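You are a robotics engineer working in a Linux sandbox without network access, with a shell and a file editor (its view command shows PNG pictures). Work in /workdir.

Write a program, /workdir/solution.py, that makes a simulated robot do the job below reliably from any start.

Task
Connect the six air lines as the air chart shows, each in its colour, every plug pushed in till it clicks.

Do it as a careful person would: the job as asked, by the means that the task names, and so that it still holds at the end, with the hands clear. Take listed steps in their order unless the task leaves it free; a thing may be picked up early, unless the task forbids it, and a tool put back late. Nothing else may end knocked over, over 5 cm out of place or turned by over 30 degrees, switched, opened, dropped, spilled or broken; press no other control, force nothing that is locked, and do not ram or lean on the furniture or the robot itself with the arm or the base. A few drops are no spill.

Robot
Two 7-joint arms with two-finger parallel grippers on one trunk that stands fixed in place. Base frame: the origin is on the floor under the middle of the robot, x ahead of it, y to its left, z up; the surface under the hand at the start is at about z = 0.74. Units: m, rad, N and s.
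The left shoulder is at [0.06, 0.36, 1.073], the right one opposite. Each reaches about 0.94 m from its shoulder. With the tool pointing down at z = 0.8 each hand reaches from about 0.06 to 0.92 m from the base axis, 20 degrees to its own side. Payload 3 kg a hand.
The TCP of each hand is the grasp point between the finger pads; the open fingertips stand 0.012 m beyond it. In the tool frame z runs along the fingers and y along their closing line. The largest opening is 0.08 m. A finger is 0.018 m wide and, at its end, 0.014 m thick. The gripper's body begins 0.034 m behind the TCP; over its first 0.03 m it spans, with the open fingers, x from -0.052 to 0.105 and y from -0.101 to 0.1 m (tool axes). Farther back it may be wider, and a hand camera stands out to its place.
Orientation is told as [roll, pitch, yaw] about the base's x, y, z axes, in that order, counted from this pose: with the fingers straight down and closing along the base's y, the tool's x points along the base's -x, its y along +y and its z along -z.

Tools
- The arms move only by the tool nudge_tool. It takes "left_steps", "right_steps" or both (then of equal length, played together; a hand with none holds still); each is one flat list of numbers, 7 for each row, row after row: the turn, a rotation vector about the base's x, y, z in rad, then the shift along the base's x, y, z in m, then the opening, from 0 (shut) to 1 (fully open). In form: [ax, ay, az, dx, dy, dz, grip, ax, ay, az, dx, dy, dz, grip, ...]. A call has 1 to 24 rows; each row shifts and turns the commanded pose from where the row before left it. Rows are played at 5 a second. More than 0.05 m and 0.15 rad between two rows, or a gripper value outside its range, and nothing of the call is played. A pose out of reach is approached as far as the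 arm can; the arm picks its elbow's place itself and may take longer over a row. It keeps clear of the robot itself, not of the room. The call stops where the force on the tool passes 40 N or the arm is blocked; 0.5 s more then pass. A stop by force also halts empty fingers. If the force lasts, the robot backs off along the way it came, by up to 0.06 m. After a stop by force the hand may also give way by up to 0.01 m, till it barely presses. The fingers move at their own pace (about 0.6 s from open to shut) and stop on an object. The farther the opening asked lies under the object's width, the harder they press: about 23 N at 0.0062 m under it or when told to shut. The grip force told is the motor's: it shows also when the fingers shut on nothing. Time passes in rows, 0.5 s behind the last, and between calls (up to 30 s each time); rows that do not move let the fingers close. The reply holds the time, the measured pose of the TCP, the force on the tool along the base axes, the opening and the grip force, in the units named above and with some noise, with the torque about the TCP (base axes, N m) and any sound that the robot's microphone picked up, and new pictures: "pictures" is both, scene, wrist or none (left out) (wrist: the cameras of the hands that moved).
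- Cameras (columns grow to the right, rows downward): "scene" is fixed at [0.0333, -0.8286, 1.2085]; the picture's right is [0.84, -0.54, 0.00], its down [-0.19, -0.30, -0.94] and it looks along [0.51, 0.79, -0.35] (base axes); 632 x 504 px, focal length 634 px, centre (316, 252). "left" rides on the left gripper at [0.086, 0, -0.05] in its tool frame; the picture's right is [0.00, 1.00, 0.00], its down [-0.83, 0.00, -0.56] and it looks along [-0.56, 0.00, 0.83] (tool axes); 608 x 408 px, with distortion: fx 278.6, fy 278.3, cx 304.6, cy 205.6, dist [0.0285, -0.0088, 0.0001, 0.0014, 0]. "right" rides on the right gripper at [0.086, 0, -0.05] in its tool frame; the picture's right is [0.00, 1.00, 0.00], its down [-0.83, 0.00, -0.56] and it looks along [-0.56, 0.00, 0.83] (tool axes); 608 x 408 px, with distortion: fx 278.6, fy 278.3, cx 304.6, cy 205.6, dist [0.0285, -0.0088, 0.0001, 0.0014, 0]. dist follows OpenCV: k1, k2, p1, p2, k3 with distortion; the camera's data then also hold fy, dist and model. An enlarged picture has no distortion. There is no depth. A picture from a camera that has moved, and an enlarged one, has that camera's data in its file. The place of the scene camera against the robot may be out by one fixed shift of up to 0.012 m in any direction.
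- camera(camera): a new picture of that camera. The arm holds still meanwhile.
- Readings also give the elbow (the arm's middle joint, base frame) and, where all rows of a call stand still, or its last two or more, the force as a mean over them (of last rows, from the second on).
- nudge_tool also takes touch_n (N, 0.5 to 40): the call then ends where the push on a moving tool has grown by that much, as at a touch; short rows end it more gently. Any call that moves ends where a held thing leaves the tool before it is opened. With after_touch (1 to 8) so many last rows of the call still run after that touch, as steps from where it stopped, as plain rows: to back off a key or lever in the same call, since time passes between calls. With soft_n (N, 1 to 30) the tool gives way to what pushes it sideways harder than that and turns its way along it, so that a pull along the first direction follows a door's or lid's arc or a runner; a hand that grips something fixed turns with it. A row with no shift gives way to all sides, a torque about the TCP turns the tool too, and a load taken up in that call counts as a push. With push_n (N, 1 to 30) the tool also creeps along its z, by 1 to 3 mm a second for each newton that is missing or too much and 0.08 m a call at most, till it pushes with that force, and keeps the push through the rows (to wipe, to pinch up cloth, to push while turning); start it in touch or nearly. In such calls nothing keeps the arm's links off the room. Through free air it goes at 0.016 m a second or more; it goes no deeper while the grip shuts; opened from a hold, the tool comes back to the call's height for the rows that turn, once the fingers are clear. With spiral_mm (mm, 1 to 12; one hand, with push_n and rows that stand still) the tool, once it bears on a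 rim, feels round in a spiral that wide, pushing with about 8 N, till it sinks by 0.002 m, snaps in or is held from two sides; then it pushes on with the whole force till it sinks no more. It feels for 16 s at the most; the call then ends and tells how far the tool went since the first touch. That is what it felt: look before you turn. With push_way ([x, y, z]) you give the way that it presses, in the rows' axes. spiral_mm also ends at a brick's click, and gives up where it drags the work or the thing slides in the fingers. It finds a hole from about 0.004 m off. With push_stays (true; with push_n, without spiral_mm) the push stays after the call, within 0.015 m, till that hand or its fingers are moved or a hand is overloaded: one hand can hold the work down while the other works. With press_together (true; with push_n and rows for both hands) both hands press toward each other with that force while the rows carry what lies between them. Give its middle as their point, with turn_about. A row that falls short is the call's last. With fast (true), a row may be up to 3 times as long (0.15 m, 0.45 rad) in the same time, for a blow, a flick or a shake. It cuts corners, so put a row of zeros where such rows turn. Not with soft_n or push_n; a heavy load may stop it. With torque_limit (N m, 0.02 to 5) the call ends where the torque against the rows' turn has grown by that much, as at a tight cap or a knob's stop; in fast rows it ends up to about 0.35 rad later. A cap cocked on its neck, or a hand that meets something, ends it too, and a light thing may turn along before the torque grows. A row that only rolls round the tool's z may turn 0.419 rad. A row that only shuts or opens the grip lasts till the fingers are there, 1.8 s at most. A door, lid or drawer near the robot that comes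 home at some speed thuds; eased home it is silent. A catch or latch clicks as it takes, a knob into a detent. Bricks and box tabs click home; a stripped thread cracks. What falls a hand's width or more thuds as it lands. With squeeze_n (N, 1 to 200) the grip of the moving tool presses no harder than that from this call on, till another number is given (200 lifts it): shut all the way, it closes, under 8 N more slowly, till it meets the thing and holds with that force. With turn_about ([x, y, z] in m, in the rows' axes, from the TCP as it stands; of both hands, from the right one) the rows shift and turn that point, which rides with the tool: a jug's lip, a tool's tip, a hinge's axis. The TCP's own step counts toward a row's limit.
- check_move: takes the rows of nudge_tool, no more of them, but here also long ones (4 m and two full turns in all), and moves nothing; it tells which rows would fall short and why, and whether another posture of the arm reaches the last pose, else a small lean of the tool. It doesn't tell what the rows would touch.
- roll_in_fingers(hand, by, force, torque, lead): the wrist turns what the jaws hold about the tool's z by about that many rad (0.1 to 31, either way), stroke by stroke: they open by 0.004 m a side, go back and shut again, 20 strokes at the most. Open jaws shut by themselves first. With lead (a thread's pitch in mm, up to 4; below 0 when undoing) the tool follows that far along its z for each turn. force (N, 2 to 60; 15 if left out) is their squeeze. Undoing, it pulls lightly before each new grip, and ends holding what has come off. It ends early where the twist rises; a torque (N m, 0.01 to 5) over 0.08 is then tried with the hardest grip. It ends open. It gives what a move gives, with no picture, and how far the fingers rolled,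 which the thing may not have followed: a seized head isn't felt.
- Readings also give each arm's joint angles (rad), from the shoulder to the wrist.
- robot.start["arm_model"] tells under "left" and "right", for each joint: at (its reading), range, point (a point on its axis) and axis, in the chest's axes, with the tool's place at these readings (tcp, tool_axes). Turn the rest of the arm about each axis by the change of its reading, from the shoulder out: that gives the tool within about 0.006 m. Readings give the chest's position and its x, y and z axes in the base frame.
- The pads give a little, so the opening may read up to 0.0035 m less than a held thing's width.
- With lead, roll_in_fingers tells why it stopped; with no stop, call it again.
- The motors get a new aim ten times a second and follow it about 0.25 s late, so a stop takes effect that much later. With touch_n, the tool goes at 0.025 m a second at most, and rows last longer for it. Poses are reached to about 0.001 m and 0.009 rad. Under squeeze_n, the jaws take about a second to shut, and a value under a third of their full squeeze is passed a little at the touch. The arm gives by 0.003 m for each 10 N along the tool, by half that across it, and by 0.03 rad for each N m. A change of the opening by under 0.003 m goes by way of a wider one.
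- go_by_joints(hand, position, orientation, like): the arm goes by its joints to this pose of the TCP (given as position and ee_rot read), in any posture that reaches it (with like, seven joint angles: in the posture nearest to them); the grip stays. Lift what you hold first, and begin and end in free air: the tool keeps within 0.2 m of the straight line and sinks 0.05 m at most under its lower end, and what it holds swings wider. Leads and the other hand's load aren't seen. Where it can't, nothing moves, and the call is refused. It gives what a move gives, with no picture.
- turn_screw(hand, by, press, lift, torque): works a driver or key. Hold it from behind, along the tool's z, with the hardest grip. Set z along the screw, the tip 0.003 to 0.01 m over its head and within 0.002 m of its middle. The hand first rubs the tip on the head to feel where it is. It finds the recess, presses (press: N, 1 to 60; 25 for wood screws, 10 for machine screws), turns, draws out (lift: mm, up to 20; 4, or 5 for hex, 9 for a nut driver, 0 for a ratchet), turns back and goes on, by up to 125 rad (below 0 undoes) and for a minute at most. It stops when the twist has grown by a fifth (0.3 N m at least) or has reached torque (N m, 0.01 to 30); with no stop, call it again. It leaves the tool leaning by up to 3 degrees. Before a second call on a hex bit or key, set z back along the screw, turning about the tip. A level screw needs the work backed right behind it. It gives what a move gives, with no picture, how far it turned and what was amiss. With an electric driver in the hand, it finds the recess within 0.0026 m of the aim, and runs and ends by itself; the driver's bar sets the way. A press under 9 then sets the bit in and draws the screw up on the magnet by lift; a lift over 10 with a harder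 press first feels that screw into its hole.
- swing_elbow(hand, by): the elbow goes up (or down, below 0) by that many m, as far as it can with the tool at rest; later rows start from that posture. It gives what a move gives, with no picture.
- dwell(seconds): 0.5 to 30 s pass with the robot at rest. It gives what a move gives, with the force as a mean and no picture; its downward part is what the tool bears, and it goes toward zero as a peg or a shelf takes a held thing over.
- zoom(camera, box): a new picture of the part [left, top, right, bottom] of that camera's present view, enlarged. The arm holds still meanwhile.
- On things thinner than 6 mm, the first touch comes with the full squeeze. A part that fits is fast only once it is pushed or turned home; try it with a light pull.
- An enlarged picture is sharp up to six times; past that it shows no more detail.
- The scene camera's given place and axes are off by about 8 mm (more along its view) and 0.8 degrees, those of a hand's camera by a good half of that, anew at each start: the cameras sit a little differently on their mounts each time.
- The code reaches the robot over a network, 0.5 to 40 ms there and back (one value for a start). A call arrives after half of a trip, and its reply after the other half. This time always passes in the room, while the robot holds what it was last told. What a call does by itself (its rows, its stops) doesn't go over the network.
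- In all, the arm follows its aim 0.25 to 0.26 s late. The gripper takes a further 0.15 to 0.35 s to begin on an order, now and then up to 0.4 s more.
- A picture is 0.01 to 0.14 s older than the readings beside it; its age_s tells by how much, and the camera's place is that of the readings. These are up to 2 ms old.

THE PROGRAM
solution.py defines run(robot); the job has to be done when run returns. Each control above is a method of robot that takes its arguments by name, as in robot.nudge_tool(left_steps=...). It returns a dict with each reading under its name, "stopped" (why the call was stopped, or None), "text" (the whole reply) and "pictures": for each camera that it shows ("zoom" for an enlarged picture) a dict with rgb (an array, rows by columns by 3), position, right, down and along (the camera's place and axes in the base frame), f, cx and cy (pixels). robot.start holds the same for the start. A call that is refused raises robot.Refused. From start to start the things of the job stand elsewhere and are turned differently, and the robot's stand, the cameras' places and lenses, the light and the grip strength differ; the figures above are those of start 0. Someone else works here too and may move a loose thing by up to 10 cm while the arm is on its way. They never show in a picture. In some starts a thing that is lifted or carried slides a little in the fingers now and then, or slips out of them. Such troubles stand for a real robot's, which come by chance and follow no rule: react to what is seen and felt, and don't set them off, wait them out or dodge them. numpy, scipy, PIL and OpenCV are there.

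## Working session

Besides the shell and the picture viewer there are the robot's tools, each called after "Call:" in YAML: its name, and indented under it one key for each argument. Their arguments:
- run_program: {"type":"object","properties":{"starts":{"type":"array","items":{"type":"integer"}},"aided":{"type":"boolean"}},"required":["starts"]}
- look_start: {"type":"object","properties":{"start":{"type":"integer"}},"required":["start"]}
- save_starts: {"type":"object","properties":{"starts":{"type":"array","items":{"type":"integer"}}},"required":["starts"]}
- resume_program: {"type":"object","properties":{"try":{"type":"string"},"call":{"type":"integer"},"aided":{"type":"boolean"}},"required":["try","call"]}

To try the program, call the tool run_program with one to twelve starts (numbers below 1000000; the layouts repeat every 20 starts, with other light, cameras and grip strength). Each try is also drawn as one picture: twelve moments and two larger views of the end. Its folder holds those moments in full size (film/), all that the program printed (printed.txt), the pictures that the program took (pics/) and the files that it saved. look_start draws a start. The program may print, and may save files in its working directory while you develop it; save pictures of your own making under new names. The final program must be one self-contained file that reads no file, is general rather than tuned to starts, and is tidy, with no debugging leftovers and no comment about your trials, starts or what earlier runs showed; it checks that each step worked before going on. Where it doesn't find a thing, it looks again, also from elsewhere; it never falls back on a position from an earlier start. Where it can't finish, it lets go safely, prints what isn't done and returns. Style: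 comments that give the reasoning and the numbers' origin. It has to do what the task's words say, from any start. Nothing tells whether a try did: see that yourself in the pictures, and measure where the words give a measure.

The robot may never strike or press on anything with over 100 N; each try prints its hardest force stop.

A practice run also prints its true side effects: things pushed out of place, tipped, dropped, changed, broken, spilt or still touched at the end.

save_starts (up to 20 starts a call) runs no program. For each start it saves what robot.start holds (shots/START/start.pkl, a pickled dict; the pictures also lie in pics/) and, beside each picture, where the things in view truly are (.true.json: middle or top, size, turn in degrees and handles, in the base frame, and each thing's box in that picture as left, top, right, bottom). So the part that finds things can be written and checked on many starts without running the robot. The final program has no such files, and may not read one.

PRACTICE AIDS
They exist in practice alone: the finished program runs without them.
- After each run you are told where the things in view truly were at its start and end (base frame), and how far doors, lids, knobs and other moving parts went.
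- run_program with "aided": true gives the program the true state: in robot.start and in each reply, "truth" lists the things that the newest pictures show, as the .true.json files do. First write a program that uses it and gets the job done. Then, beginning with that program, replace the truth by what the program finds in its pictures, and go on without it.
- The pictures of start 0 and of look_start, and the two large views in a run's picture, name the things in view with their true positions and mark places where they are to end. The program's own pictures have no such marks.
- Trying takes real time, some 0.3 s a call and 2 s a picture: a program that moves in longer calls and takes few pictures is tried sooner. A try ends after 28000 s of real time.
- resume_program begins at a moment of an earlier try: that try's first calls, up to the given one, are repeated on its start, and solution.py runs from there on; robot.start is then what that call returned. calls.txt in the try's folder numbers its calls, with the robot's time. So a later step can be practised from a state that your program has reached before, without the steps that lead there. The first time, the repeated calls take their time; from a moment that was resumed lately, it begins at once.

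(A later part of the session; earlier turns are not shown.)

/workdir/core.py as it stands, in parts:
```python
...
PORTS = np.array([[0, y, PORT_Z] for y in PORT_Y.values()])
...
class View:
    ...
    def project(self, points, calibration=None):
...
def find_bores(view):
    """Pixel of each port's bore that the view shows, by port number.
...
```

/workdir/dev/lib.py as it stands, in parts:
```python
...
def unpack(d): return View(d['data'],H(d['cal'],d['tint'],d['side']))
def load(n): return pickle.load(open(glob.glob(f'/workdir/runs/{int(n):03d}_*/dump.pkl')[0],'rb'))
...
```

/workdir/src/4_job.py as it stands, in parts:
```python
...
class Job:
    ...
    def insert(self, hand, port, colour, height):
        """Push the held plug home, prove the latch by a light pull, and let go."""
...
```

```bash
cd /workdir; cat src/3_hand.py src/4_job.py src/9_dev.py
```

```text
# ---------------------------------------------------------------- the hands

class Hand:
    """One arm. Poses are (x, y, z, roll, pitch, yaw) of the TCP in the bench frame."""

    def __init__(self, arms, side):
        self.arms, self.side = arms, side
        self.outward = 1 if side == "left" else -1
        # The bench frame (x, y, z, yaw) in the base frame, then the camera's shift and turn on its seat.
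        self.calibration = np.r_[0, 0, BENCH_TOP, np.zeros(7)]
        self.bench_tint = np.zeros(2, np.float32)
        self.opening = OPEN

    def reading(self, name):
        return np.array(self.arms.readings[f"{self.side}_{name}"])

    def wrapped(self, yaw):
        """The same yaw within the wrist's range, which is the wider for turns toward the other arm."""
        return (yaw + self.outward * .9 + np.pi) % (2 * np.pi) - np.pi - self.outward * .9

    @property
    def pose(self):
        c = self.calibration
        p, (roll, pitch, yaw) = self.reading("position") - c[:3], self.reading("ee_rot")
        return np.array([*turned(p[:2], -c[3]), p[2], roll, pitch, self.wrapped(yaw - c[3])])

    @property
    def holding(self):
        return self.opening == 0 and self.reading("width") > .003

    def reaches(self, xy):
        """Within the arm's reach, and not so far across that the other arm is in the way."""
        xy = np.asarray(xy)[..., :2]
        base = turned(xy, self.calibration[3]) + self.calibration[:2]
        return (np.linalg.norm(base - SHOULDER[self.side], axis=-1) < REACH) & (xy[..., 1] * self.outward > -.2)

    def rows(self, poses, step):
        to_base = Rotation.from_euler("z", self.calibration[3])
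        rows, here = [], self.pose
        for pose in poses:
            pose = np.array([*pose[:5], self.wrapped(pose[5])])
            count = int(max(1, np.ceil(np.linalg.norm(pose[:3] - here[:3]) / step),
                            np.ceil(np.abs(pose[3:] - here[3:]).sum() / min(.14, 4 * step))))
            way = np.linspace(here, pose, count + 1)
            turns = Rotation.from_euler("xyz", way[:, 3:])
            rows += np.c_[to_base.apply((turns[1:] * turns[:-1].inv()).as_rotvec()),
                          to_base.apply(np.diff(way[:, :3], axis=0)), [self.opening / .08] * count].tolist()
            here = pose
        return rows

    def still(self, count):
        return [[0.] * 6 + [self.opening / .08]] * count

    def go(self, *poses, **options):
        return self.arms.move({self: poses}, **options)

    def view_from(self, *poses, **options):
        return self.arms.views_from({self: poses}, **options)[0]

    def grip(self, opening):
        self.opening = opening
        self.arms.play({self: self.still(1)})

    def rise(self, height):
        """The pose straight above, no lower than that."""
        pose = self.pose
        pose[2] = max(pose[2], height)
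        return pose


def upright(point, yaw=0., z=None):
    return np.array([point[0], point[1], point[2] if z is None else z, 0, 0, yaw])


def aimed_at(target, distance, angles):
    """The hand's pose that has the target in the middle of its camera's picture."""
    axes = Rotation.from_euler("xyz", angles).as_matrix() @ UPRIGHT
    return np.r_[target - axes @ (CAMERA_AT + distance * CAMERA_AXIS), angles]


class Arms:
    def __init__(self, robot):
        self.robot, self.readings = robot, robot.start
        self.hands = [Hand(self, "left"), Hand(self, "right")]
        self.heard = ""

    def play(self, rows, **options):
        """Play each hand's rows, in as many calls as it takes; ends at a stop."""
        count = max(len(r) for r in rows.values())
        rows = {hand: r + hand.still(count - len(r)) for hand, r in rows.items()}
        pictures = options.pop("pictures", "none")
        for first in range(0, count, 24):
            steps = {f"{hand.side}_steps": np.ravel(r[first:first + 24]).tolist() for hand, r in rows.items()}
            try:
                self.readings = self.robot.nudge_tool(**steps, **options,
                                                      pictures=pictures if first + 24 >= count else "none")
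            except self.robot.Refused as refusal:
                raise Mishap(f"a move was refused: {refusal}")
            self.heard += f" {self.readings.get('heard', '')}"
            if self.readings["stopped"]:
                break
        return self.readings

    def move(self, paths, step=.04, settle=0, **options):
        """Follow the poses. Only a move that feels its way (touch_n) may end short."""
        reply = self.play({hand: hand.rows(poses, step) + hand.still(settle) for hand, poses in paths.items()},
                          **options)
        if "touch_n" not in options:
            if reply["stopped"]:
                raise Mishap(f"a move was stopped: {reply['stopped']}")
            for hand, poses in paths.items():
                if np.linalg.norm(hand.pose[:3] - poses[-1][:3]) > .02:
                    raise Mishap(f"the {hand.side} hand fell short")
        return reply

    def views_from(self, paths, **options):
        # Pictures are up to 0.14 s old, so the hands rest for a row first.
        pictures = self.move(paths, settle=1, pictures="wrist", **options)["pictures"]
        return [View(pictures[hand.side], hand) for hand in paths]


def clear_of_blocks(xy, yaw):
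    """Whether an upright hand down at the bench there misses the blocks and the chart behind them.

    The outline is that of the gripper's body, the box on its front and the camera behind, plus 4 mm.
    """
    outline = np.array([(x, y) for x in (-.022, .022) for y in np.linspace(-.105, .105, 7)]
                       + [(x, y) for x in (-.11, -.06, .056) for y in (-.022, .022)])
    points = np.asarray(xy)[..., None, :2] + turned(outline, yaw)
    return ~((points[..., 0] > BLOCK_FACE) & (np.abs(points[..., 1]) < BLOCKS_END)).any(-1)


def grip_yaw(plug, grip_at=GRIP_AT):
    """The hand's yaw for a plug: along it, or up to 24 degrees off, which the pads straighten out."""
    for off in sorted(np.radians(np.arange(-24, 25, 3)), key=abs):
        if clear_of_blocks(plug.at(grip_at), plug.yaw + off):
            return plug.yaw + off
    return None


def finger_room(plug, yaw, opening, grip_at, inner):
    """Points, level with the bench, that the two open fingers come down on or close over."""
    across = np.arange(inner, opening / 2 + .0151, .0015)
    points = grid(np.arange(-.0095, .0096, .0015), np.r_[across, -across]).reshape(-1, 2)
    return plug.at(grip_at)[:2] + turned(points, yaw)


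# ---------------------------------------------------------------- the job

TRAVEL = .15        # the empty fingers clear the gauge and the blower's pipe, 0.13 high
CARRY = .26         # a line hangs 0.22 below the plug that it is held by
LANE = -.07         # lines are carried here, so that one that slips lands on the bench


def ports_of(row):
    """The two ports of a chart row, the left one first."""
    return sorted((row[0], row[2]), key=lambda port: -PORT_Y[port])


def work_zone(row):
    """The stretch of the bench (from y, to y) that a line takes up while it is being connected."""
    y = PORT_Y[ports_of(row)[0]]
    return y - .195, y + .035


def in_zone(points, zone):
    return ((points[..., 1] > zone[0]) & (points[..., 1] < zone[1]) & (points[..., 0] < .01)).any(-1)


class Job:
    def __init__(self, robot):
        self.arms = Arms(robot)
        self.left, self.right = self.hands = self.arms.hands
        self.filled = {}            # port: colour of the plug latched in it
        self.failures = []          # where a grasp has failed
        self.picked_at = None

    def hand_for(self, row):
        return self.left if PORT_Y[row[0]] > 0 else self.right

    def make_way(self, hand):
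        """The other hand's path to its place out of the way."""
        other = self.right if hand is self.left else self.left
        return {other: [upright((-.2, .47 * other.outward, .33))]}

    # ---- survey

    def survey(self):
        """Find the port row, then calibrate each hand's camera on its own ports."""
        for x, y, z in ((.52, 0, .36), (.45, -.05, .38), (.58, .05, .34)):
            for hand in self.hands:
                hand.calibration = np.r_[0, 0, BENCH_TOP, np.zeros(7)]
            views = self.arms.views_from({h: [h.rise(.3), (x, y - .04 + .3 * h.outward, z, 0, .35, 0)]
                                          for h in self.hands})
            row = find_row(views)
            if row is None:
                continue
            for hand, view in zip(self.hands, views):
                hand.calibration[[0, 1, 3]] = row
                bench = grid(np.arange(-.2, -.02, .01), np.arange(-.55, .55, .01), [0.])
                hand.bench_tint = np.nanmedian(chroma(view.colours(bench)).reshape(-1, 2), 0)
            # Turning the hand about all three axes is what shows the camera's shift on its seat.
            shots = []
            for distance, *angles in ((.25, 0, -.1, 0), (.2, .35, -.3, .5), (.2, -.35, -.35, .45), (.17, 0, -.55, 0),
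                                      (.2, .35, -.35, -.45), (.2, -.35, -.3, -.5)):
                shots.append(self.arms.views_from(
                    {h: [aimed_at(np.array([0, .22 * h.outward, PORT_Z]), distance, angles)] for h in self.hands}))
            if all(calibrate(hand, own) for hand, own in zip(self.hands, zip(*shots))):
                return
        raise Stuck("the ports were not found")

    def look(self, again=0):
        """The whole bench, with the cameras 0.4 above it; a repeated look is taken from elsewhere."""
        x, y = ((-.09, .28), (-.06, .23), (-.12, .33))[again % 3]
        views = self.arms.views_from({h: [h.rise(TRAVEL), (x, y * h.outward, .32, 0, .35, 0)] for h in self.hands})
        return Scene(views, self.filled)

    # ---- taking a plug

    def crowding(self, scene, plug):
        """How hard a plug is to take: the area (mm2) of other things where the fingers go."""
        yaw = grip_yaw(plug)
        if yaw is None or plug.port or not any(h.reaches(plug.centre) for h in self.hands):
            return np.inf
        area = sum(np.sum(scene.maps[c][scene.cell(finger_room(plug, yaw, OPEN, GRIP_AT, .011 if c == plug.colour
                                                               else .0075))] > .5) for c in TINTS) * 2.25
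        return area + 150 * sum(np.linalg.norm(plug.centre - p) < .015 for p in self.failures)

    def take(self, hand, guess):
        """Grip a plug by its sleeve. Returns the plug as it lay."""
        yaw = grip_yaw(guess)
        over = guess.at(GRIP_AT)
        aside = min((over + sign * .06 * heading(yaw + np.pi / 2) for sign in (1, -1)),
                    key=lambda p: p[0] - 10 * hand.reaches(p))
        hand.opening = OPEN
        self.arms.move({hand: [upright(aside, yaw, TRAVEL + .03)], **self.make_way(hand)})
        # Two views 60 mm apart give the plug's height, in case it rests on something.
        views = [hand.view_from(upright(aside, yaw, .11)), hand.view_from(upright(over, yaw, .11),
                                                                         upright(over, yaw, .085))]
        plug = locate_plug(views, guess)
        if plug is None or grip_yaw(plug) is None:
            self.failures.append(guess.centre)
            raise Mishap(f"the {guess.colour} plug is not where it was seen")
        yaw = grip_yaw(plug)
        grasp = upright(plug.at(GRIP_AT) + [0, 0, GRIP_DEPTH], yaw)
        grasp[2] = max(grasp[2], SLEEVE_R + GRIP_DEPTH)
        hand.go(upright(grasp, yaw, .06), upright(grasp, yaw, grasp[2] + .016), step=.025)
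        hand.go(grasp, step=.002, touch_n=4)
        if hand.pose[2] > grasp[2] + .002:
            self.failures.append(plug.centre)
            raise Mishap(f"a finger came down on something beside the {plug.colour} plug")
        hand.grip(0)
        if abs(hand.reading("width") - .012) > .002:
            self.failures.append(plug.centre)
            hand.grip(OPEN)
            raise Mishap(f"the fingers did not close on the {plug.colour} sleeve")
        self.picked_at = hand.pose
        return plug

    def lift_line(self, hand):
        """Lift a whole line clear. The hand moves ahead as it rises, so the far plug doesn't drag."""
        pose = hand.pose
        ahead = heading(pose[5]) * (1 if hand.reaches(pose[:3] + .06 * heading(pose[5])) else 0)
        hand.go(*(upright(pose[:3] + s * ahead, pose[5], z) for s, z in ((0, .07), (.015, .13), (.06, .22), (.06, CARRY))),
                step=.02)

    def carry(self, hand, to):
        pose = hand.pose
        same_end = min(pose[1] * hand.outward, to[1] * hand.outward) > BLOCKS_END + .05
        way = [] if same_end else [upright((min(pose[0], LANE), pose[1], CARRY), pose[5]),
                                   upright((min(to[0], LANE), to[1], CARRY), to[5])]
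        hand.go(*way, to, step=.025, settle=2)

    def set_down(self, hand, pose):
        hand.go(upright(pose, pose[5], .03), step=.02)
        hand.go(upright(pose, pose[5], SLEEVE_R + GRIP_DEPTH + .001), step=.002, touch_n=4)
        hand.grip(OPEN)
        hand.go(hand.rise(.06), step=.02)

    # ---- moving a line out of the way

    def free_spot(self, scene, line, plug, hand, user, zones):
        """Where to lay a line: the pose of the hand that holds it by that plug.

        The spot is outside the first of the zones and, if it can be, outside the later ones.
        """
        own = np.zeros(scene.xy.shape[:2], bool)
        own[scene.cell(line.course)] = True
        own = ndimage.distance_transform_edt(~own) * scene.CELL < .014
        others = np.any([(m > .5) & ~(own & (c in (line.colour, "yellow"))) for c, m in scene.maps.items()], 0)
        room = ndimage.distance_transform_edt(~ndimage.binary_opening(others, np.ones((2, 2)))) * scene.CELL
        # At rest a line is a U, 0.09 between its plugs and 0.165 from their tips to the bend.
        side = line.side(plug)
        outline = np.array([(u, side * v) for u in np.linspace(-.115, .034, 9) for v in np.linspace(0, .09, 5)]
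                           + [(-.132, side * .045)])
        places = grid(np.arange(-.22, .17, .01), np.arange(-.57, .571, .01)).reshape(-1, 2)
        best = (np.inf, None)
        for yaw in (0, np.pi / 2, -np.pi / 2):
            points = places[:, None] + turned(outline, yaw)
            mate = places + turned([0, side * .09], yaw)
            first = mate if side > 0 else places
            inside = np.minimum(points[..., 0] - BENCH_FRONT, BENCH_SIDE - np.abs(points[..., 1]))
            gap = room[scene.cell(points)].min(1)
            ok = ((inside.min(1) > -.02) & (inside[:, outline[:, 0] > -.05].min(1) > .035) & (gap > .015)
                  & ~((points[..., 0] > -.01) & (np.abs(points[..., 1]) < BLOCKS_END + .03)).any(1)
                  & (points[..., 0].max(1) < .17) & ~in_zone(points, (zones[0][0] - .025, zones[0][1] + .025))
                  & clear_of_blocks(places, yaw) & clear_of_blocks(first, yaw) & clear_of_blocks(first + .012, yaw)
                  & clear_of_blocks(first + [.012, -.012], yaw)
                  & hand.reaches(places) & hand.reaches(places + .07 * heading(yaw)[:2]) & user.reaches(first))
            cost = (sum(in_zone(points, (a - .02, b + .02)) for a, b in zones[1:]) + .3 * (yaw != 0)
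                    + 30 * np.clip(.04 - gap, 0, None) + 15 * np.clip(.01 - inside.min(1), 0, None)
                    + .5 * np.linalg.norm(places - plug.centre[:2], axis=1) + np.where(ok, 0, np.inf))
            if cost.min() < best[0]:
                best = (cost.min(), upright((*places[cost.argmin()], 0), yaw))
        return best[1]

    def move_aside(self, scene, line, user, zones):
        plug = min(line.plugs, key=lambda p: self.crowding(scene, p))
        if self.crowding(scene, plug) == np.inf:
            raise Mishap(f"no plug of a {line.colour} line can be reached")
        hand = user if user.reaches(plug.centre) else next(h for h in self.hands if h is not user)
        spot = self.free_spot(scene, line, plug, hand, user, zones)
        if spot is None:
            raise Mishap(f"there is no room to lay a {line.colour} line aside")
        self.take(hand, plug)
        self.lift_line(hand)
        self.lay_line(hand, spot)

    def lay_line(self, hand, spot):
        """The lift in reverse, which leaves the line in its natural U."""
        yaw, ahead = spot[5], heading(spot[5])
        self.carry(hand, upright(spot[:3] + .06 * ahead, yaw, CARRY))
        hand.go(*(upright(spot[:3] + s * ahead, yaw, z) for s, z in ((.06, .22), (.02, .13), (0, .07))), step=.02)
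        self.set_down(hand, spot)

    # ---- plugging in

    def insert(self, hand, port, colour, height):
        """Push the held plug home, prove the latch by a light pull, and let go."""
        y = PORT_Y[port]
        hand.go(upright((-NOSE - .012, y, height)), step=.02)
        # The joints stick by up to 1 mm when they reverse, so the aim is trimmed while creeping forward.
        for gap in (.007, .004, .003, .002):
            hand.go(upright((-NOSE - gap, y, height)))
        self.arms.heard = ""
        self.arms.play({hand: hand.still(4)}, push_n=18, spiral_mm=3,
                       push_way=heading(hand.calibration[3]).tolist())
        seated = hand.pose
        if "snap" not in self.arms.heard:
            hand.go(upright((-NOSE - .012, y, height)), step=.002, touch_n=8)
            raise Mishap(f"no click at port {port}")
        self.filled[port] = colour
        hand.grip(AJAR)
        hand.go(upright(seated[:3] - [.004, 0, 0], z=seated[2] + .02), upright(seated[:3] - [.02, 0, 0], z=.11), step=.02)

    def connect_first(self, hand, line, port):
        """Bring a line to the left one of its ports.

        The line is lowered well back from the ports and then slid forward: its free plug lags
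        behind and ends up about 0.08 out from the blocks, where the hand has room to take it.
        """
        plug = self.take(hand, line.plugs[0])
        height = hand.pose[2] + PORT_Z - plug.centre[2]
        y = PORT_Y[port]
        self.lift_line(hand)
        self.carry(hand, upright((-.11, y - .06, CARRY)))
        hand.go(upright((-.11, y - .06, .21)), upright((-.12, y, .11)), upright((-.12, y, .055)),
                upright((-.06, y, .05)), step=.015)
        self.insert(hand, port, line.colour, height)

    def connect_second(self, hand, plug, port):
        plug = self.take(hand, plug)
        pose = hand.pose
        height = pose[2] + PORT_Z - plug.centre[2]
        x = -NOSE - .012
        hand.go(upright(pose, pose[5], .05), upright((min(pose[0], x - .02), pose[1], .08)),
                upright((x - .01, PORT_Y[port], .08)), step=.02)
        self.insert(hand, port, plug.colour, height)

    # ---- choosing what to do

    def step(self, index, scene):
        """Do the next thing that the chart's row of that number needs."""
        row = CHART[index]
        hand, colour, (first, second) = self.hand_for(row), row[1], ports_of(row)
        loose = [line for line in scene.lines if line.loose]
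        # Of two lines of one colour, the left one is for the left ports.
        row_of = {}
        for c in TINTS:
            rows = [i for i, r in enumerate(CHART) if r[1] == c and ports_of(r)[0] not in self.filled]
            lines = sorted((line for line in loose if line.colour == c), key=lambda line: -len(line.plugs))[:len(rows)]
            row_of.update(zip(sorted(lines, key=lambda line: -line.course[:, 1].mean()), rows))

        def clear_away(line):
            passed = [line]
            while above := [o for o in passed[-1].under if o.loose and o not in passed]:
                passed.append(above[0])
            line = passed[-1]
            own = row_of.get(line, index)
            self.move_aside(scene, line, self.hand_for(CHART[own]),
                            [work_zone(r) for r in CHART[index:max(own, index + 1)]])

        if first in self.filled:
            line = next(line for line in scene.lines if any(p.port == first for p in line.plugs))
            plug = next((p for p in line.plugs if p.port is None), None)
            if plug is None or self.crowding(scene, plug) == np.inf:
                raise Mishap(f"the free end of the {colour} line was not found where it can be taken")
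            near = [o for o in loose if o in line.under
                    or np.linalg.norm(o.course - plug.at(GRIP_AT)[:2], axis=1).min() < .03]
            return clear_away(near[0]) if near else self.connect_second(hand, plug, second)
        line = next((line for line, i in row_of.items() if i == index), None)
        if line is None:
            raise Mishap(f"no loose {colour} line was found")
        in_the_way = [o for o in loose if o is not line and in_zone(o.course, work_zone(row))]
        if in_the_way:
            return clear_away(in_the_way[0])
        plug = line.plugs[0]
        if (any(o.loose for o in line.under) or line.side(plug) > 0 or not hand.reaches(plug.centre)
                or self.crowding(scene, plug) > 10 or abs(grip_yaw(plug) - plug.yaw) > .06):
            return clear_away(line)
        return self.connect_first(hand, line, first)

    def recover(self):
        """Lay down what a hand still holds, where it came from."""
        for hand in self.hands:
            if hand.holding:
                pose = self.picked_at
                hand.go(hand.rise(.08), upright(pose, pose[5], .08), step=.02)
                self.set_down(hand, pose)
            elif hand.opening == 0:
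                hand.grip(AJAR)

    def connect_all(self):
        for index, row in enumerate(CHART):
            mishaps = 0
            for _ in range(16):
                if row[0] in self.filled and row[2] in self.filled:
                    break
                try:
                    self.step(index, self.look(mishaps))
                except Mishap as mishap:
                    print(f"{mishap}; looking again")
                    mishaps += 1
                    self.recover()
            else:
                raise Stuck("too many attempts")


def run(robot):
    job = Job(robot)
    try:
        job.survey()
        job.connect_all()
        job.look()
    except (Stuck, Mishap) as trouble:
        print(f"Stopped: {trouble}")
    for valve, colour, goal in CHART:
        done = valve in job.filled and goal in job.filled
        print(f"{colour} line from {valve} to {goal}: {'connected' if done else 'NOT connected'}")


# ======== development wrapper ========
import pickle, traceback, time as _time
_log = open('log.txt', 'w')
_run = run
_T = {}
_dump = []
def L(*a):
    print(*[np.round(x, 4) if isinstance(x, (np.ndarray, float)) else x for x in a], file=_log, flush=True)
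np.set_printoptions(suppress=True, linewidth=200)
def _truth(job, near=None, radius=.2):
    out = []
    for t in _T.get('truth', []):
        if 'plug' in t['name']:
            c = np.array(t['centre']) - np.r_[job.left.calibration[:2], .74]
            if near is None or np.linalg.norm(c - near[:3]) < radius:
                out.append((t['name'][0], c.round(4).tolist(), t['yaw'] + 90, t['tilt'] - 90))
    return out
def _pack(v):
    return dict(data=v.data, cal=v.hand.calibration.copy(), tint=v.hand.bench_tint, side=v.hand.side)
class _Robot:
    def __init__(s, r): s.r = r; s.start = r.start; s.Refused = r.Refused; s.n = 0
    def __getattr__(s, name):
        def call(**kw):
            s.n += 1
            r = getattr(s.r, name)(**kw)
            if 'truth' in r and r.get('pictures'): _T['truth'] = r['truth']
            extra = [l for l in r['text'].split('\n') if not l.startswith(('left', 'right', 'chest', 'time'))]
            if name == 'nudge_tool' and (extra or 'push_n' in kw):
                side = 'left' if 'left_steps' in kw else 'right'
                L('   call', s.n, 't', r['time_s'], extra, 'F', r[side + '_contact_force'], 'w', r[side + '_width'])
            return r
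        return call
def _wrap(cls, name, pre=None, post=None):
    f = getattr(cls, name) if cls else globals()[name]
    def g(*a, **k):
        if pre: pre(*a, **k)
        r = f(*a, **k)
        if post: post(r, *a, **k)
        return r
    if cls: setattr(cls, name, g)
    else: globals()[name] = g
def _P(p): return None if p is None else (p.colour[0], (p.centre * 1000).round(1).tolist(), round(float(np.degrees(p.yaw))), round(float(np.degrees(p.rise))), round(float(p.misfit), 3))
def run(robot):
    rb = _Robot(robot); J = []
    _wrap(Job, '__init__', post=lambda r, j, *a: J.append(j))
    _wrap(None, 'find_row', post=lambda r, v: (L('row', r), _dump.append(('row', [_pack(x) for x in v]))))
    _wrap(None, 'calibrate', post=lambda r, h, v: (L('cal', h.side, r, h.calibration), _dump.append(('cal', [_pack(x) for x in v]))))
    def looked(s, j, *a):
        _dump.append(('scene', [_pack(v) for v in s.views], dict(j.filled), rb.n))
        L('LOOK call', rb.n, 't', j.arms.readings['time_s'], 'dump', len(_dump) - 1, ' | '.join(l.colour[0] + ''.join('(%d,%d,%d)' % (p.centre[0] * 1000, p.centre[1] * 1000, np.degrees(p.yaw)) for p in l.plugs if not p.port) + ''.join('<' + o.colour[0] for o in l.under) for l in s.lines if not all(p.port for p in l.plugs) or len(l.plugs) < 2))
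    _wrap(Job, 'look', post=looked)
    def located(r, v, g):
        _dump.append(('plug', [_pack(x) for x in v], g.colour, g.pose, _truth(J[0], g.centre, .03)))
        L('  located', _P(r), 'dump', len(_dump) - 1, _truth(J[0], g.centre, .03))
    _wrap(None, 'locate_plug', post=located)
    def inhand(tag, j, h):
        if DEV_INHAND:
            r = rb.camera(camera=h.side); t = _truth(j, h.pose, .04)
            _dump.append(('inhand', [_pack(View(r['pictures'][h.side], h))], h.pose, t, tag))
        L('  ' + tag, 'call', rb.n, h.pose, 'w', h.reading('width'), _truth(j, h.pose, .2 if tag == 'insert' else .03) if DEV_INHAND else '')
    _wrap(Job, 'take', post=lambda r, j, h, *a, **k: inhand('took', j, h))
    _wrap(Job, 'insert', pre=lambda j, h, *a, **k: inhand('insert', j, h))
    _wrap(Job, 'lay_line', pre=lambda j, h, s: L('  lay', s))
    _wrap(Arms, 'play', pre=lambda a, rows, **k: 'push_n' in k and L('  push from', list(rows)[0].pose), post=lambda r, a, rows, **k: 'push_n' in k and L('  push to  ', list(rows)[0].pose))
    _wrap(Mishap, '__init__', pre=lambda s, m: L('MISHAP call', rb.n, m))
    t0 = _time.time()
    try:
        _run(rb)
    except Exception:
        L(traceback.format_exc()); print('EXC', traceback.format_exc()[-300:])
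    L('real', round(_time.time() - t0), 'cpu', round(_time.process_time()))
    pickle.dump(_dump, open('dump.pkl', 'wb'))
```

Call:
run_program:
  starts: [0]
  aided: true

```text
start 0: the program ran to its end; ended at 563 s after 255 calls; force stops 0; side effects: al green2 line is still touched; picture: runs/008_start0/film.png
truly, at the start (base frame, m): blue air line middle [0.315, 0.012, 0.744]; blue air plug middle [0.413, 0.034, 0.747], turned -104.0 degrees; blue air plug middle [0.391, -0.053, 0.747], turned -104.0 degrees; red air line middle [0.518, 0.391, 0.744]; red air plug middle [0.617, 0.407, 0.747], turned -108.0 degrees; red air plug middle [0.589, 0.321, 0.747], turned -107.0 degrees; green air line middle [0.415, 0.139, 0.744]; green air plug middle [0.499, 0.194, 0.747], turned -84.0 degrees; green air plug middle [0.508, 0.104, 0.747], turned -84.0 degrees; red air line middle [0.342, -0.308, 0.746]; red air plug middle [0.435, -0.272, 0.747], turned -94.0 degrees; red air plug middle [0.427, -0.353, 0.747], turned -90.0 degrees; green air line middle [0.409, -0.326, 0.744]; green air plug middle [0.509, -0.327, 0.747], turned -118.0 degrees; green air plug middle [0.466, -0.407, 0.747], turned -117.0 degrees; yellow air line middle [0.345, -0.184, 0.744]
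truly, at the end (base frame, m): blue air line middle [0.453, 0.21, 0.77]; blue air plug middle [0.542, 0.25, 0.776], turned -90.0 degrees; blue air plug middle [0.542, 0.169, 0.776], turned -90.0 degrees; red air line middle [0.454, 0.082, 0.769]; red air plug middle [0.542, 0.135, 0.776], turned -90.0 degrees; red air plug middle [0.542, 0.029, 0.776], turned -90.0 degrees; green air line middle [0.454, 0.044, 0.771]; green air plug middle [0.542, 0.101, 0.776], turned -90.0 degrees; green air plug middle [0.542, -0.015, 0.776], turned -90.0 degrees; red air line middle [0.342, -0.308, 0.746]; red air plug middle [0.434, -0.272, 0.747], turned -94.0 degrees; red air plug middle [0.428, -0.354, 0.747], turned -90.0 degrees; green air line middle [0.409, -0.326, 0.744]; green air plug middle [0.509, -0.327, 0.747], turned -118.0 degrees; green air plug middle [0.466, -0.409, 0.747], turned -119.0 degrees; yellow air line middle [0.345, -0.184, 0.744]
a finger came down on something beside the red plug; looking again
a finger came down on something beside the red plug; looking again
a finger came down on something beside the red plug; looking again
a finger came down on something beside the red plug; looking again
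a finger came down on something beside the red plug; looking again
a finger came down on something beside the red plug; looking again
a finger came down on something beside the red plug; looking again
a finger came down on something beside the red plug; looking again
a finger came down on something beside the red plug; looking again
a finger came down on something beside the red plug; looking again
a finger came down on something beside the red plug; looking again
a finger came down on something beside the red plug; looking again
a finger came down on something beside the red plug; looking again
a finger came down on something beside the red plug; looking again
a finger came down on something beside the red plug; looking again
a finger came down on something beside the red plug; looking again
Stopped: too many attempts
blue line from P to REGULATOR OUT: connected
red line from 1 to VICE A CLAMP: connected
green line from 2 to VICE A OPEN: connected
red line from 4 to VICE B CLAMP: NOT connected
green line from 3 to VICE B OPEN: NOT connected
yellow line from 5 to BLOWER IN: NOT connected
```

```bash
cd /workdir/runs/008_start0; cat log.txt | cut -c1-420 | head -80
```

```text
row (np.float64(0.5600000000000002), np.float64(-0.10999999999999982), np.float64(2.7755575615628914e-16))
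cal left True [ 0.5528 -0.099   0.741  -0.0016  0.0016 -0.0024  0.0087  0.0124  0.0014  0.0038]
cal right False [ 0.6407 -0.1286  0.6901 -0.4235  0.061  -0.0529  0.0328 -0.1014 -0.2663  0.1889]
row (np.float64(0.5600000000000002), np.float64(-0.10499999999999982), np.float64(2.7755575615628914e-16))
cal left True [ 0.5529 -0.0994  0.7414 -0.0007  0.0011 -0.002   0.0083  0.013   0.0029  0.0029]
cal right True [ 0.552  -0.1     0.74   -0.0003  0.0007  0.0037  0.0084 -0.0097 -0.0009  0.0003]
LOOK call 15 t 63.8 dump 6 r(-118,-172,-5)(-125,-253,0) | r(62,506,-18)(36,420,-17) | g(-54,293,5)(-45,204,5) | g(-44,-227,-28)(-86,-306,-27)<r | b(-139,133,-13)(-161,46,-14) | y(-126,-29,8)(-115,-118,6)
  located ('g', [-54.7, 293.5, 6.6], 6, 0, 0.006) dump 7 [('g', [-0.0539, 0.2934, 0.007], 6.0, 0)]
  took call 22 [-0.0628  0.2924  0.0127 -0.002   0.002   0.0997] w 0.0122 [('g', [-0.0539, 0.2934, 0.007], 6.0, 0)]
  lay [-0.12    0.45    0.      0.      0.     -1.5708]
LOOK call 30 t 100.3 dump 9 r(-119,-172,-5)(-126,-253,0) | r(63,506,-17)(36,421,-17) | g(-115,441,-86)(-195,430,-83) | g(-44,-227,-28)(-86,-306,-27)<r | b(-139,133,-14)(-160,46,-13) | y(-126,-29,9)(-115,-118,6)
  located ('b', [-139.9, 134.0, 5.7], -14, 0, 0.006) dump 10 [('b', [-0.1399, 0.1334, 0.007], -14.0, 0)]
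  took call 37 [-0.1492  0.1358  0.0122 -0.002   0.     -0.2523] w 0.0121 [('b', [-0.1399, 0.1334, 0.007], -14.0, 0)]
  insert call 41 [-0.0601  0.3499  0.0488  0.003  -0.004  -0.0013] w 0.0121 [('b', [-0.0509, 0.3504, 0.044], 0.0, 0), ('b', [-0.1139, 0.2134, 0.007], -38.0, 0), ('r', [0.0361, 0.4204, 0.007], -17.0, 0), ('g', [-0.1149, 0.4414, 0.007], -87.0, 0), ('g', [-0.1959, 0.4304, 0.007], -82.0, 0)]
  push from [-0.0356  0.3495  0.0417 -0.002   0.003  -0.0023]
   call 47 t 132.9 ['the left tool went since the first touch: [0.0064, 0.0, 0.0002]', 'heard: snap', 'stopped in row 4 (left hand): it sank and bears again, or is held from two sides; the commanded pose is now the measured one'] F [-0.3, -1.3, -0.3] w 0.0121
  push to   [-0.0203  0.3497  0.0418 -0.004   0.012  -0.0023]
LOOK call 50 t 137.8 dump 13 r(-118,-172,-5)(-125,-253,0) | r(62,507,-18)(35,421,-18) | g(-115,442,-87)(-196,431,-82) | g(-44,-227,-28)(-86,-306,-27)<r | b(-97,207,-47) | y(-126,-29,7)(-114,-118,7)
  located ('b', [-97.6, 207.5, 5.8], -48, 0, 0.005) dump 14 [('b', [-0.0979, 0.2074, 0.007], -48.0, 0)]
  took call 57 [-0.1037  0.2136  0.012   0.      0.004  -0.8433] w 0.0122 [('b', [-0.0979, 0.2074, 0.007], -49.0, 0)]
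  insert call 59 [-0.0555  0.2689  0.0806  0.002  -0.005   0.0007] w 0.0122 [('b', [-0.0109, 0.3494, 0.036], 0.0, 0), ('b', [-0.0459, 0.2694, 0.075], 0.0, 1), ('r', [0.0361, 0.4204, 0.007], -17.0, 0), ('g', [-0.1149, 0.4414, 0.007], -87.0, 0)]
  push from [-0.0359  0.2692  0.0409  0.004   0.003   0.0027]
   call 65 t 163.7 ['the left tool went since the first touch: [0.0063, -0.0001, 0.0003]', 'heard: snap', 'stopped in row 4 (left hand): it sank and bears again, or is held from two sides; the commanded pose is now the measured one'] F [-0.8, -0.5, 0.4] w 0.0121
  push to   [-0.02    0.2684  0.0417  0.      0.014   0.0037]
LOOK call 68 t 169.4 dump 17 r(-119,-172,-6)(-125,-253,0) | r(62,506,-18)(36,421,-17) | g(-115,441,-87)(-195,430,-82) | g(-44,-227,-28)(-87,-306,-27)<r | y(-126,-29,8)(-114,-118,6)
  located ('r', [63.5, 507.3, 5.7], -18, 1, 0.001) dump 18 [('r', [0.0641, 0.5064, 0.007], -18.0, 0)]
  took call 75 [ 0.0543  0.5098  0.0131 -0.002  -0.007  -0.3083] w 0.0123 [('r', [0.0641, 0.5064, 0.007], -18.0, 0)]
  lay [0.07 0.51 0.   0.   0.   0.  ]
LOOK call 83 t 199.1 dump 20 r(-118,-172,-3)(-125,-253,0) | r(78,509,-3)(75,436,6) | g(-115,441,-87)(-195,430,-82) | g(-44,-227,-28)(-86,-306,-27)<r | y(-125,-29,8)(-114,-118,6)
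  located ('r', [78.8, 510.1, 6.0], -3, 1, 0.001) dump 21 [('r', [0.0791, 0.5094, 0.007], -3.0, 0)]
  took call 90 [ 0.0704  0.5109  0.0122 -0.002  -0.004  -0.0513] w 0.012 [('r', [0.0791, 0.5104, 0.007], -3.0, 0)]
  insert call 95 [-0.06    0.2349  0.0497  0.003  -0.005   0.0027] w 0.012 [('b', [-0.0109, 0.3494, 0.036], 0.0, 0), ('b', [-0.0109, 0.2684, 0.036], 0.0, 0), ('r', [-0.0509, 0.2344, 0.044], 0.0, 0), ('r', [-0.1129, 0.0984, 0.007], -37.0, 0)]
  push from [-0.0364  0.235   0.0413  0.009  -0.002   0.0027]
   call 101 t 234.6 ['the left tool went since the first touch: [0.0094, 0.0, 0.0003]', 'heard: snap', 'stopped in row 4 (left hand): it sank and bears again, or is held from two sides; the commanded pose is now the measured one'] F [-0.9, -0.6, 0.0] w 0.012
  push to   [-0.0196  0.2343  0.0419  0.009   0.011   0.0027]
LOOK call 104 t 239.5 dump 24 r(-97,92,-47) | r(-118,-172,-5)(-125,-253,0) | g(-115,442,-86)(-195,430,-82) | g(-44,-227,-29)(-87,-306,-27)<r | y(-125,-29,6)(-114,-118,6)
  located ('r', [-96.8, 91.9, 5.3], -47, 2, 0.001) dump 25 [('r', [-0.0969, 0.0914, 0.007], -47.0, 0)]
  took call 111 [-0.1026  0.0987  0.0135 -0.004  -0.002  -0.8263] w 0.0121 [('r', [-0.0959, 0.0924, 0.007], -48.0, 0)]
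  insert call 113 [-0.0568  0.1281  0.0802 -0.003   0.005  -0.0063] w 0.0121 [('b', [-0.0109, 0.2684, 0.036], 0.0, 0), ('r', [-0.0109, 0.2344, 0.036], 0.0, 0), ('r', [-0.0479, 0.1284, 0.073], -1.0, -1)]
  push from [-0.0349  0.1292  0.0438  0.005   0.      0.0027]
   call 119 t 264.3 ['the left tool went since the first touch: [0.0063, -0.0002, 0.0004]', 'heard: snap', 'stopped in row 4 (left hand): it sank and bears again, or is held from two sides; the commanded pose is now the measured one'] F [-1.2, -1.4, -0.6] w 0.0121
  push to   [-0.0201  0.1284  0.0437  0.007   0.023   0.0027]
LOOK call 122 t 269.4 dump 28 r(-118,-172,-5)(-125,-253,0) | g(-115,442,-87)(-195,431,-82) | g(-44,-227,-28)(-87,-306,-27)<r | y(-125,-29,8)(-115,-118,6)
  located ('g', [-115.2, 442.1, 6.1], -87, 1, 0.003) dump 29 [('g', [-0.1149, 0.4414, 0.007], -87.0, 0)]
  took call 129 [-0.116   0.45    0.014   0.002  -0.002  -1.5243] w 0.0119 [('g', [-0.1149, 0.4414, 0.007], -87.0, 0)]
  insert call 133 [-0.0595  0.2003  0.0503  0.002  -0.003  -0.0013] w 0.0118 [('b', [-0.0109, 0.3494, 0.036], 0.0, 0), ('b', [-0.0109, 0.2684, 0.036], 0.0, 0), ('r', [-0.0109, 0.2344, 0.036], 0.0, 0), ('r', [-0.0109, 0.1284, 0.036], 0.0, -1), ('g', [-0.0499, 0.2004, 0.043], 0.0, 0), ('g', [-0.1139, 0.0634, 0.007], -39.0, 0)]
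  push from [-0.0365  0.2014  0.0432  0.     -0.005  -0.0043]
   call 139 t 303.9 ['the left tool went since the first touch: [0.0095, -0.0002, 0.0005]', 'heard: snap', 'stopped in row 4 (left hand): it sank and bears again, or is held from two sides; the commanded pose is now the measured one'] F [-1.0, 0.0, 0.3] w 0.0118
  push to   [-0.02    0.2006  0.0437  0.002   0.014  -0.0043]
LOOK call 142 t 308.8 dump 32 r(-119,-172,-3)(-125,-253,0) | g(-98,59,-48) | g(-44,-227,-28)(-87,-306,-27)<r | y(-126,-28,9)(-115,-118,6)
  located ('g', [-98.7, 59.0, 6.4], -48, 1, 0.004) dump 33 [('g', [-0.0989, 0.0574, 0.007], -49.0, 0)]
  took call 149 [-0.1046  0.065   0.0131  0.002  -0.002  -0.8423] w 0.0125 [('g', [-0.0979, 0.0574, 0.007], -49.0, 0)]
  insert call 151 [-0.0566  0.085   0.0806 -0.007   0.004  -0.0033] w 0.0125 [('b', [-0.0109, 0.2684, 0.036], 0.0, 0), ('r', [-0.0109, 0.2344, 0.036], 0.0, 0), ('r', [-0.0109, 0.1284, 0.036], 0.0, -1), ('g', [-0.0109, 0.2004, 0.036], 0.0, 0), ('g', [-0.0469, 0.0844, 0.074], -1.0, 0)]
  push from [-0.036   0.0857  0.0422  0.002   0.005  -0.0043]
   call 157 t 334.3 ['the left tool went since the first touch: [0.0061, -0.0003, 0.0004]', 'heard: snap', 'stopped in row 4 (left hand): it sank and bears again, or is held from two sides; the commanded pose is now the measured one'] F [-0.5, -0.4, 1.2] w 0.0124
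  push to   [-0.0204  0.0848  0.0426  0.002   0.019  -0.0083]
LOOK call 160 t 339.4 dump 36 r(-118,-172,-5)(-125,-253,0) | g(-44,-227,-29)(-86,-306,-27)<r | y(-126,-29,6)(-115,-118,8)
  located ('r', [-126.3, -253.0, 6.8], 1, -3, 0.002) dump 37 [('r', [-0.1259, -0.2536, 0.007], 0.0, -4)]
   call 165 t 351.1 ["stopped in row 8 (right hand): the force on the tool changed by as much as was asked; the commanded pose now lies on the row's line, as far along as the tool got"] F [-0.2, 0.5, 2.2] w 0.0239
MISHAP call 165 a finger came down on something beside the red plug
LOOK call 166 t 353.6 dump 38 r(-118,-172,-3)(-126,-253,0) | g(-44,-227,-28)(-86,-307,-27)<r | y(-125,-29,6)(-115,-118,6) | y(-251,-89,-102)(-140,-29,-179)
  located ('r', [-118.9, -171.7, 5.9], -4, 0, 0.003) dump 39 [('r', [-0.1179, -0.1726, 0.007], -4.0, 0)]
   call 171 t 364.7 ["stopped in row 8 (right hand): the force on the tool changed by as much as was asked; the commanded pose now lies on the row's line, as far along as the tool got"] F [0.1, 0.9, 2.4] w 0.0239
MISHAP call 171 a finger came down on something beside the red plug
LOOK call 172 t 367.4 dump 40 r(-118,-172,-5)(-125,-253,1) | g(-44,-227,-29)(-86,-307,-27)<r | y(-126,-29,6)(-114,-118,8)
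  located ('r', [-125.7, -253.3, 6.2], 0, -2, 0.001) dump 41 [('r', [-0.1259, -0.2536, 0.007], 0.0, -4)]
   call 177 t 378.8 ["stopped in row 8 (right hand): the force on the tool changed by as much as was asked; the commanded pose now lies on the row's line, as far along as the tool got"] F [-0.4, 0.0, 1.4] w 0.0239
MISHAP call 177 a finger came down on something beside the red plug
LOOK call 178 t 381.5 dump 42 r(-118,-172,-5)(-125,-253,0) | g(-44,-227,-28)(-86,-307,-28)<r | y(-126,-29,8)(-114,-118,8)
  located ('r', [-119.1, -171.5, 6.4], -5, 0, 0.004) dump 43 [('r', [-0.1179, -0.1726, 0.007], -4.0, 0)]
   call 183 t 392.6 ["stopped in row 8 (right hand): the force on the tool changed by as much as was asked; the commanded pose now lies on the row's line, as far along as the tool got"] F [0.7, 0.1, 2.0] w 0.0239
MISHAP call 183 a finger came down on something beside the red plug
LOOK call 184 t 395.1 dump 44 r(-118,-172,-5)(-125,-253,0) | g(-44,-227,-28)(-86,-307,-27)<r | y(-125,-28,8)(-114,-118,5)
  located ('r', [-126.2, -253.5, 6.7], 0, -2, 0.002) dump 45 [('r', [-0.1259, -0.2536, 0.007], 0.0, -4)]
   call 189 t 408.0 ["stopped in row 9 (right hand): the force on the tool changed by as much as was asked; the commanded pose now lies on the row's line, as far along as the tool got"] F [0.3, -0.3, 1.6] w 0.0239
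MISHAP call 189 a finger came down on something beside the red plug
LOOK call 190 t 410.7 dump 46 r(-118,-172,-5)(-125,-253,0) | g(-44,-227,-29)(-87,-307,-27)<r | y(-126,-29,6)(-114,-118,7)
  located ('r', [-119.3, -171.7, 6.5], -4, 0, 0.003) dump 47 [('r', [-0.1189, -0.1726, 0.007], -4.0, 0)]
   call 195 t 421.4 ["stopped in row 7 (right hand): the force on the tool changed by as much as was asked; the commanded pose now lies on the row's line, as far along as the tool got"] F [-0.2, -0.1, 1.0] w 0.0239
MISHAP call 195 a finger came down on something beside the red plug
```

View /workdir/runs/008_start0/film.png

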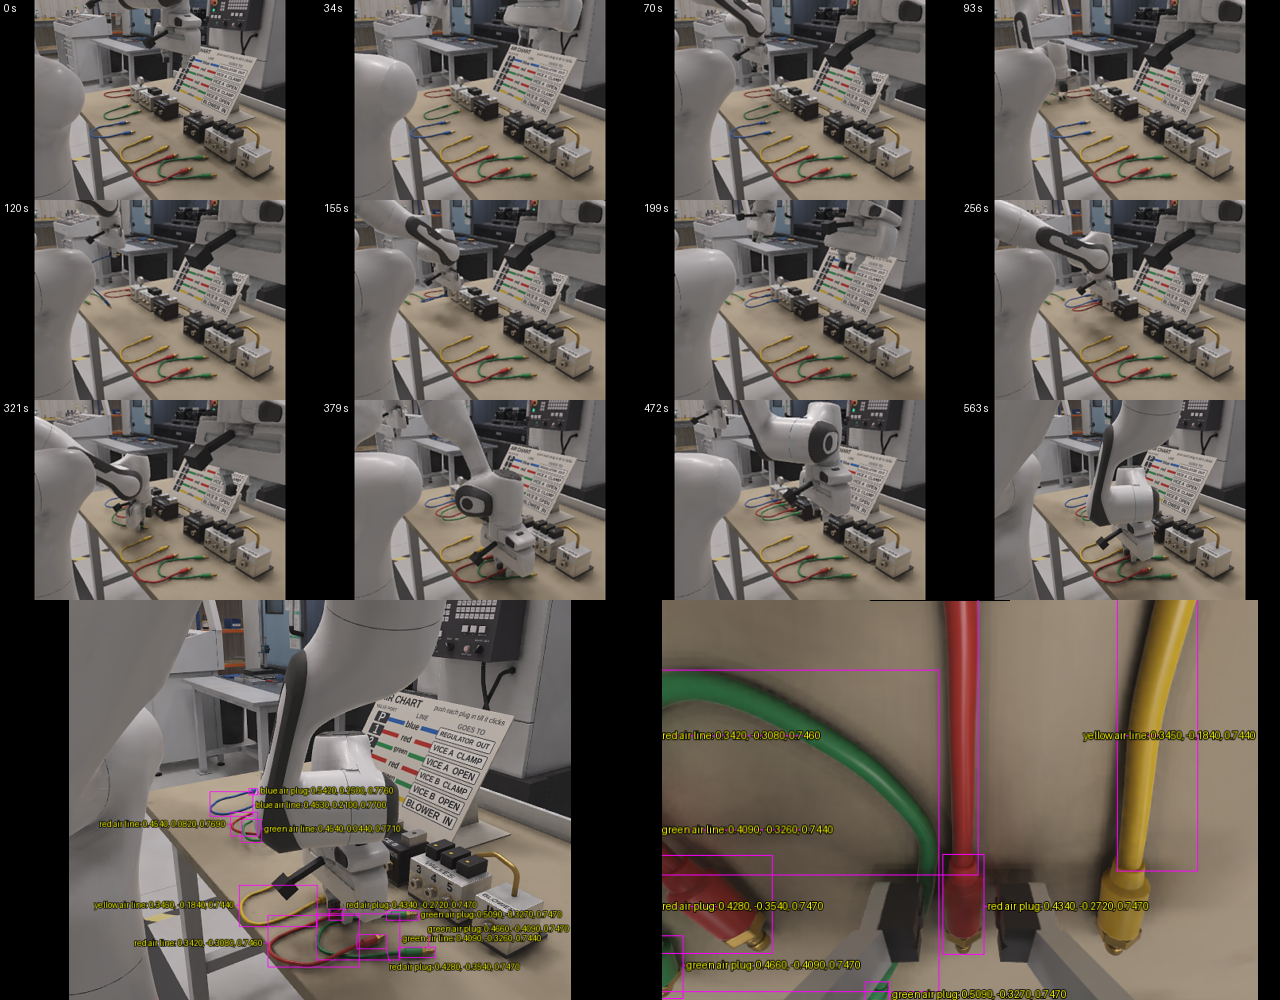

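```bash
cd /workdir; tail -2 runs/008_start0/log.txt; cat dev/lib.py; cat > dev/t_cal.py <<'E'
import sys; sys.path.insert(0,'dev')
from lib import *
D=load(8)
for k in (2,):
    vs=[unpack(d) for d in D[k][1]]
    h=vs[0].hand
    for v in vs: v.hand=h
    h.calibration=np.r_[.56,-.11,.74,np.zeros(7)]
    good=D[5][1][0]['cal']
    for v in vs:
        b=find_bores(v)
        print({p:np.round(v.project(PORTS[p],good)-b[p],1).tolist() for p in b})
E
python dev/t_cal.py
```

```text
MISHAP call 255 a finger came down on something beside the red plug
real 875 cpu 116
import sys,pickle,glob,time; sys.path.insert(0,'/workdir')
from core import *
np.set_printoptions(precision=4,suppress=True,linewidth=170)
class H:
    def __init__(s,cal,tint=None,side=None): s.calibration=np.array(cal,float); s.bench_tint=tint; s.side=side
def unpack(d): return View(d['data'],H(d['cal'],d['tint'],d['side']))
def load(n): return pickle.load(open(glob.glob(f'/workdir/runs/{int(n):03d}_*/dump.pkl')[0],'rb'))
def draw(s,scale=1.0):
    cells=grid(np.arange(.2,-.34,-.001/scale),np.arange(.66,-.66,-.001/scale),[HOSE_R])[:,:,0]
    im=np.nan_to_num(np.where(cells[...,1:2]>0,*(v.colours(cells) for v in s.views)))[:,:,::-1].astype(np.uint8).copy()
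    px=lambda p:(int((.66-p[1])*1000*scale),int((.2-p[0])*1000*scale))
    for l in s.lines:
        for p in l.course[::3]: cv2.circle(im,px(p),0,(255,255,255),-1)
        for k,p in enumerate(l.plugs):
            if p.port: continue
            cv2.line(im,px(p.at(0)),px(p.at(.04)),(255,0,255) if k else (255,255,0),1);cv2.putText(im,'%d'%(p.misfit*100),px(p.at(.045)),0,.35,(0,0,0))
        if l.under: cv2.putText(im,l.colour[0]+'<'+''.join(o.colour[0] for o in l.under),px(l.course.mean(0)),0,.45,(0,0,0),1)
    return im
{9: [-0.1, 0.2], 10: [0.0, 0.2]}
{6: [25.5, 5.4], 11: [0.2, -0.0]}
{8: [0.5, 0.3], 9: [0.4, 0.3], 10: [0.4, 0.3]}
{9: [-0.4, 0.3], 10: [-0.4, 0.3]}
{6: [68.6, -32.4], 8: [45.3, -21.2], 9: [43.7, -20.4]}
{8: [-0.2, -0.2], 9: [-0.2, -0.2]}
```

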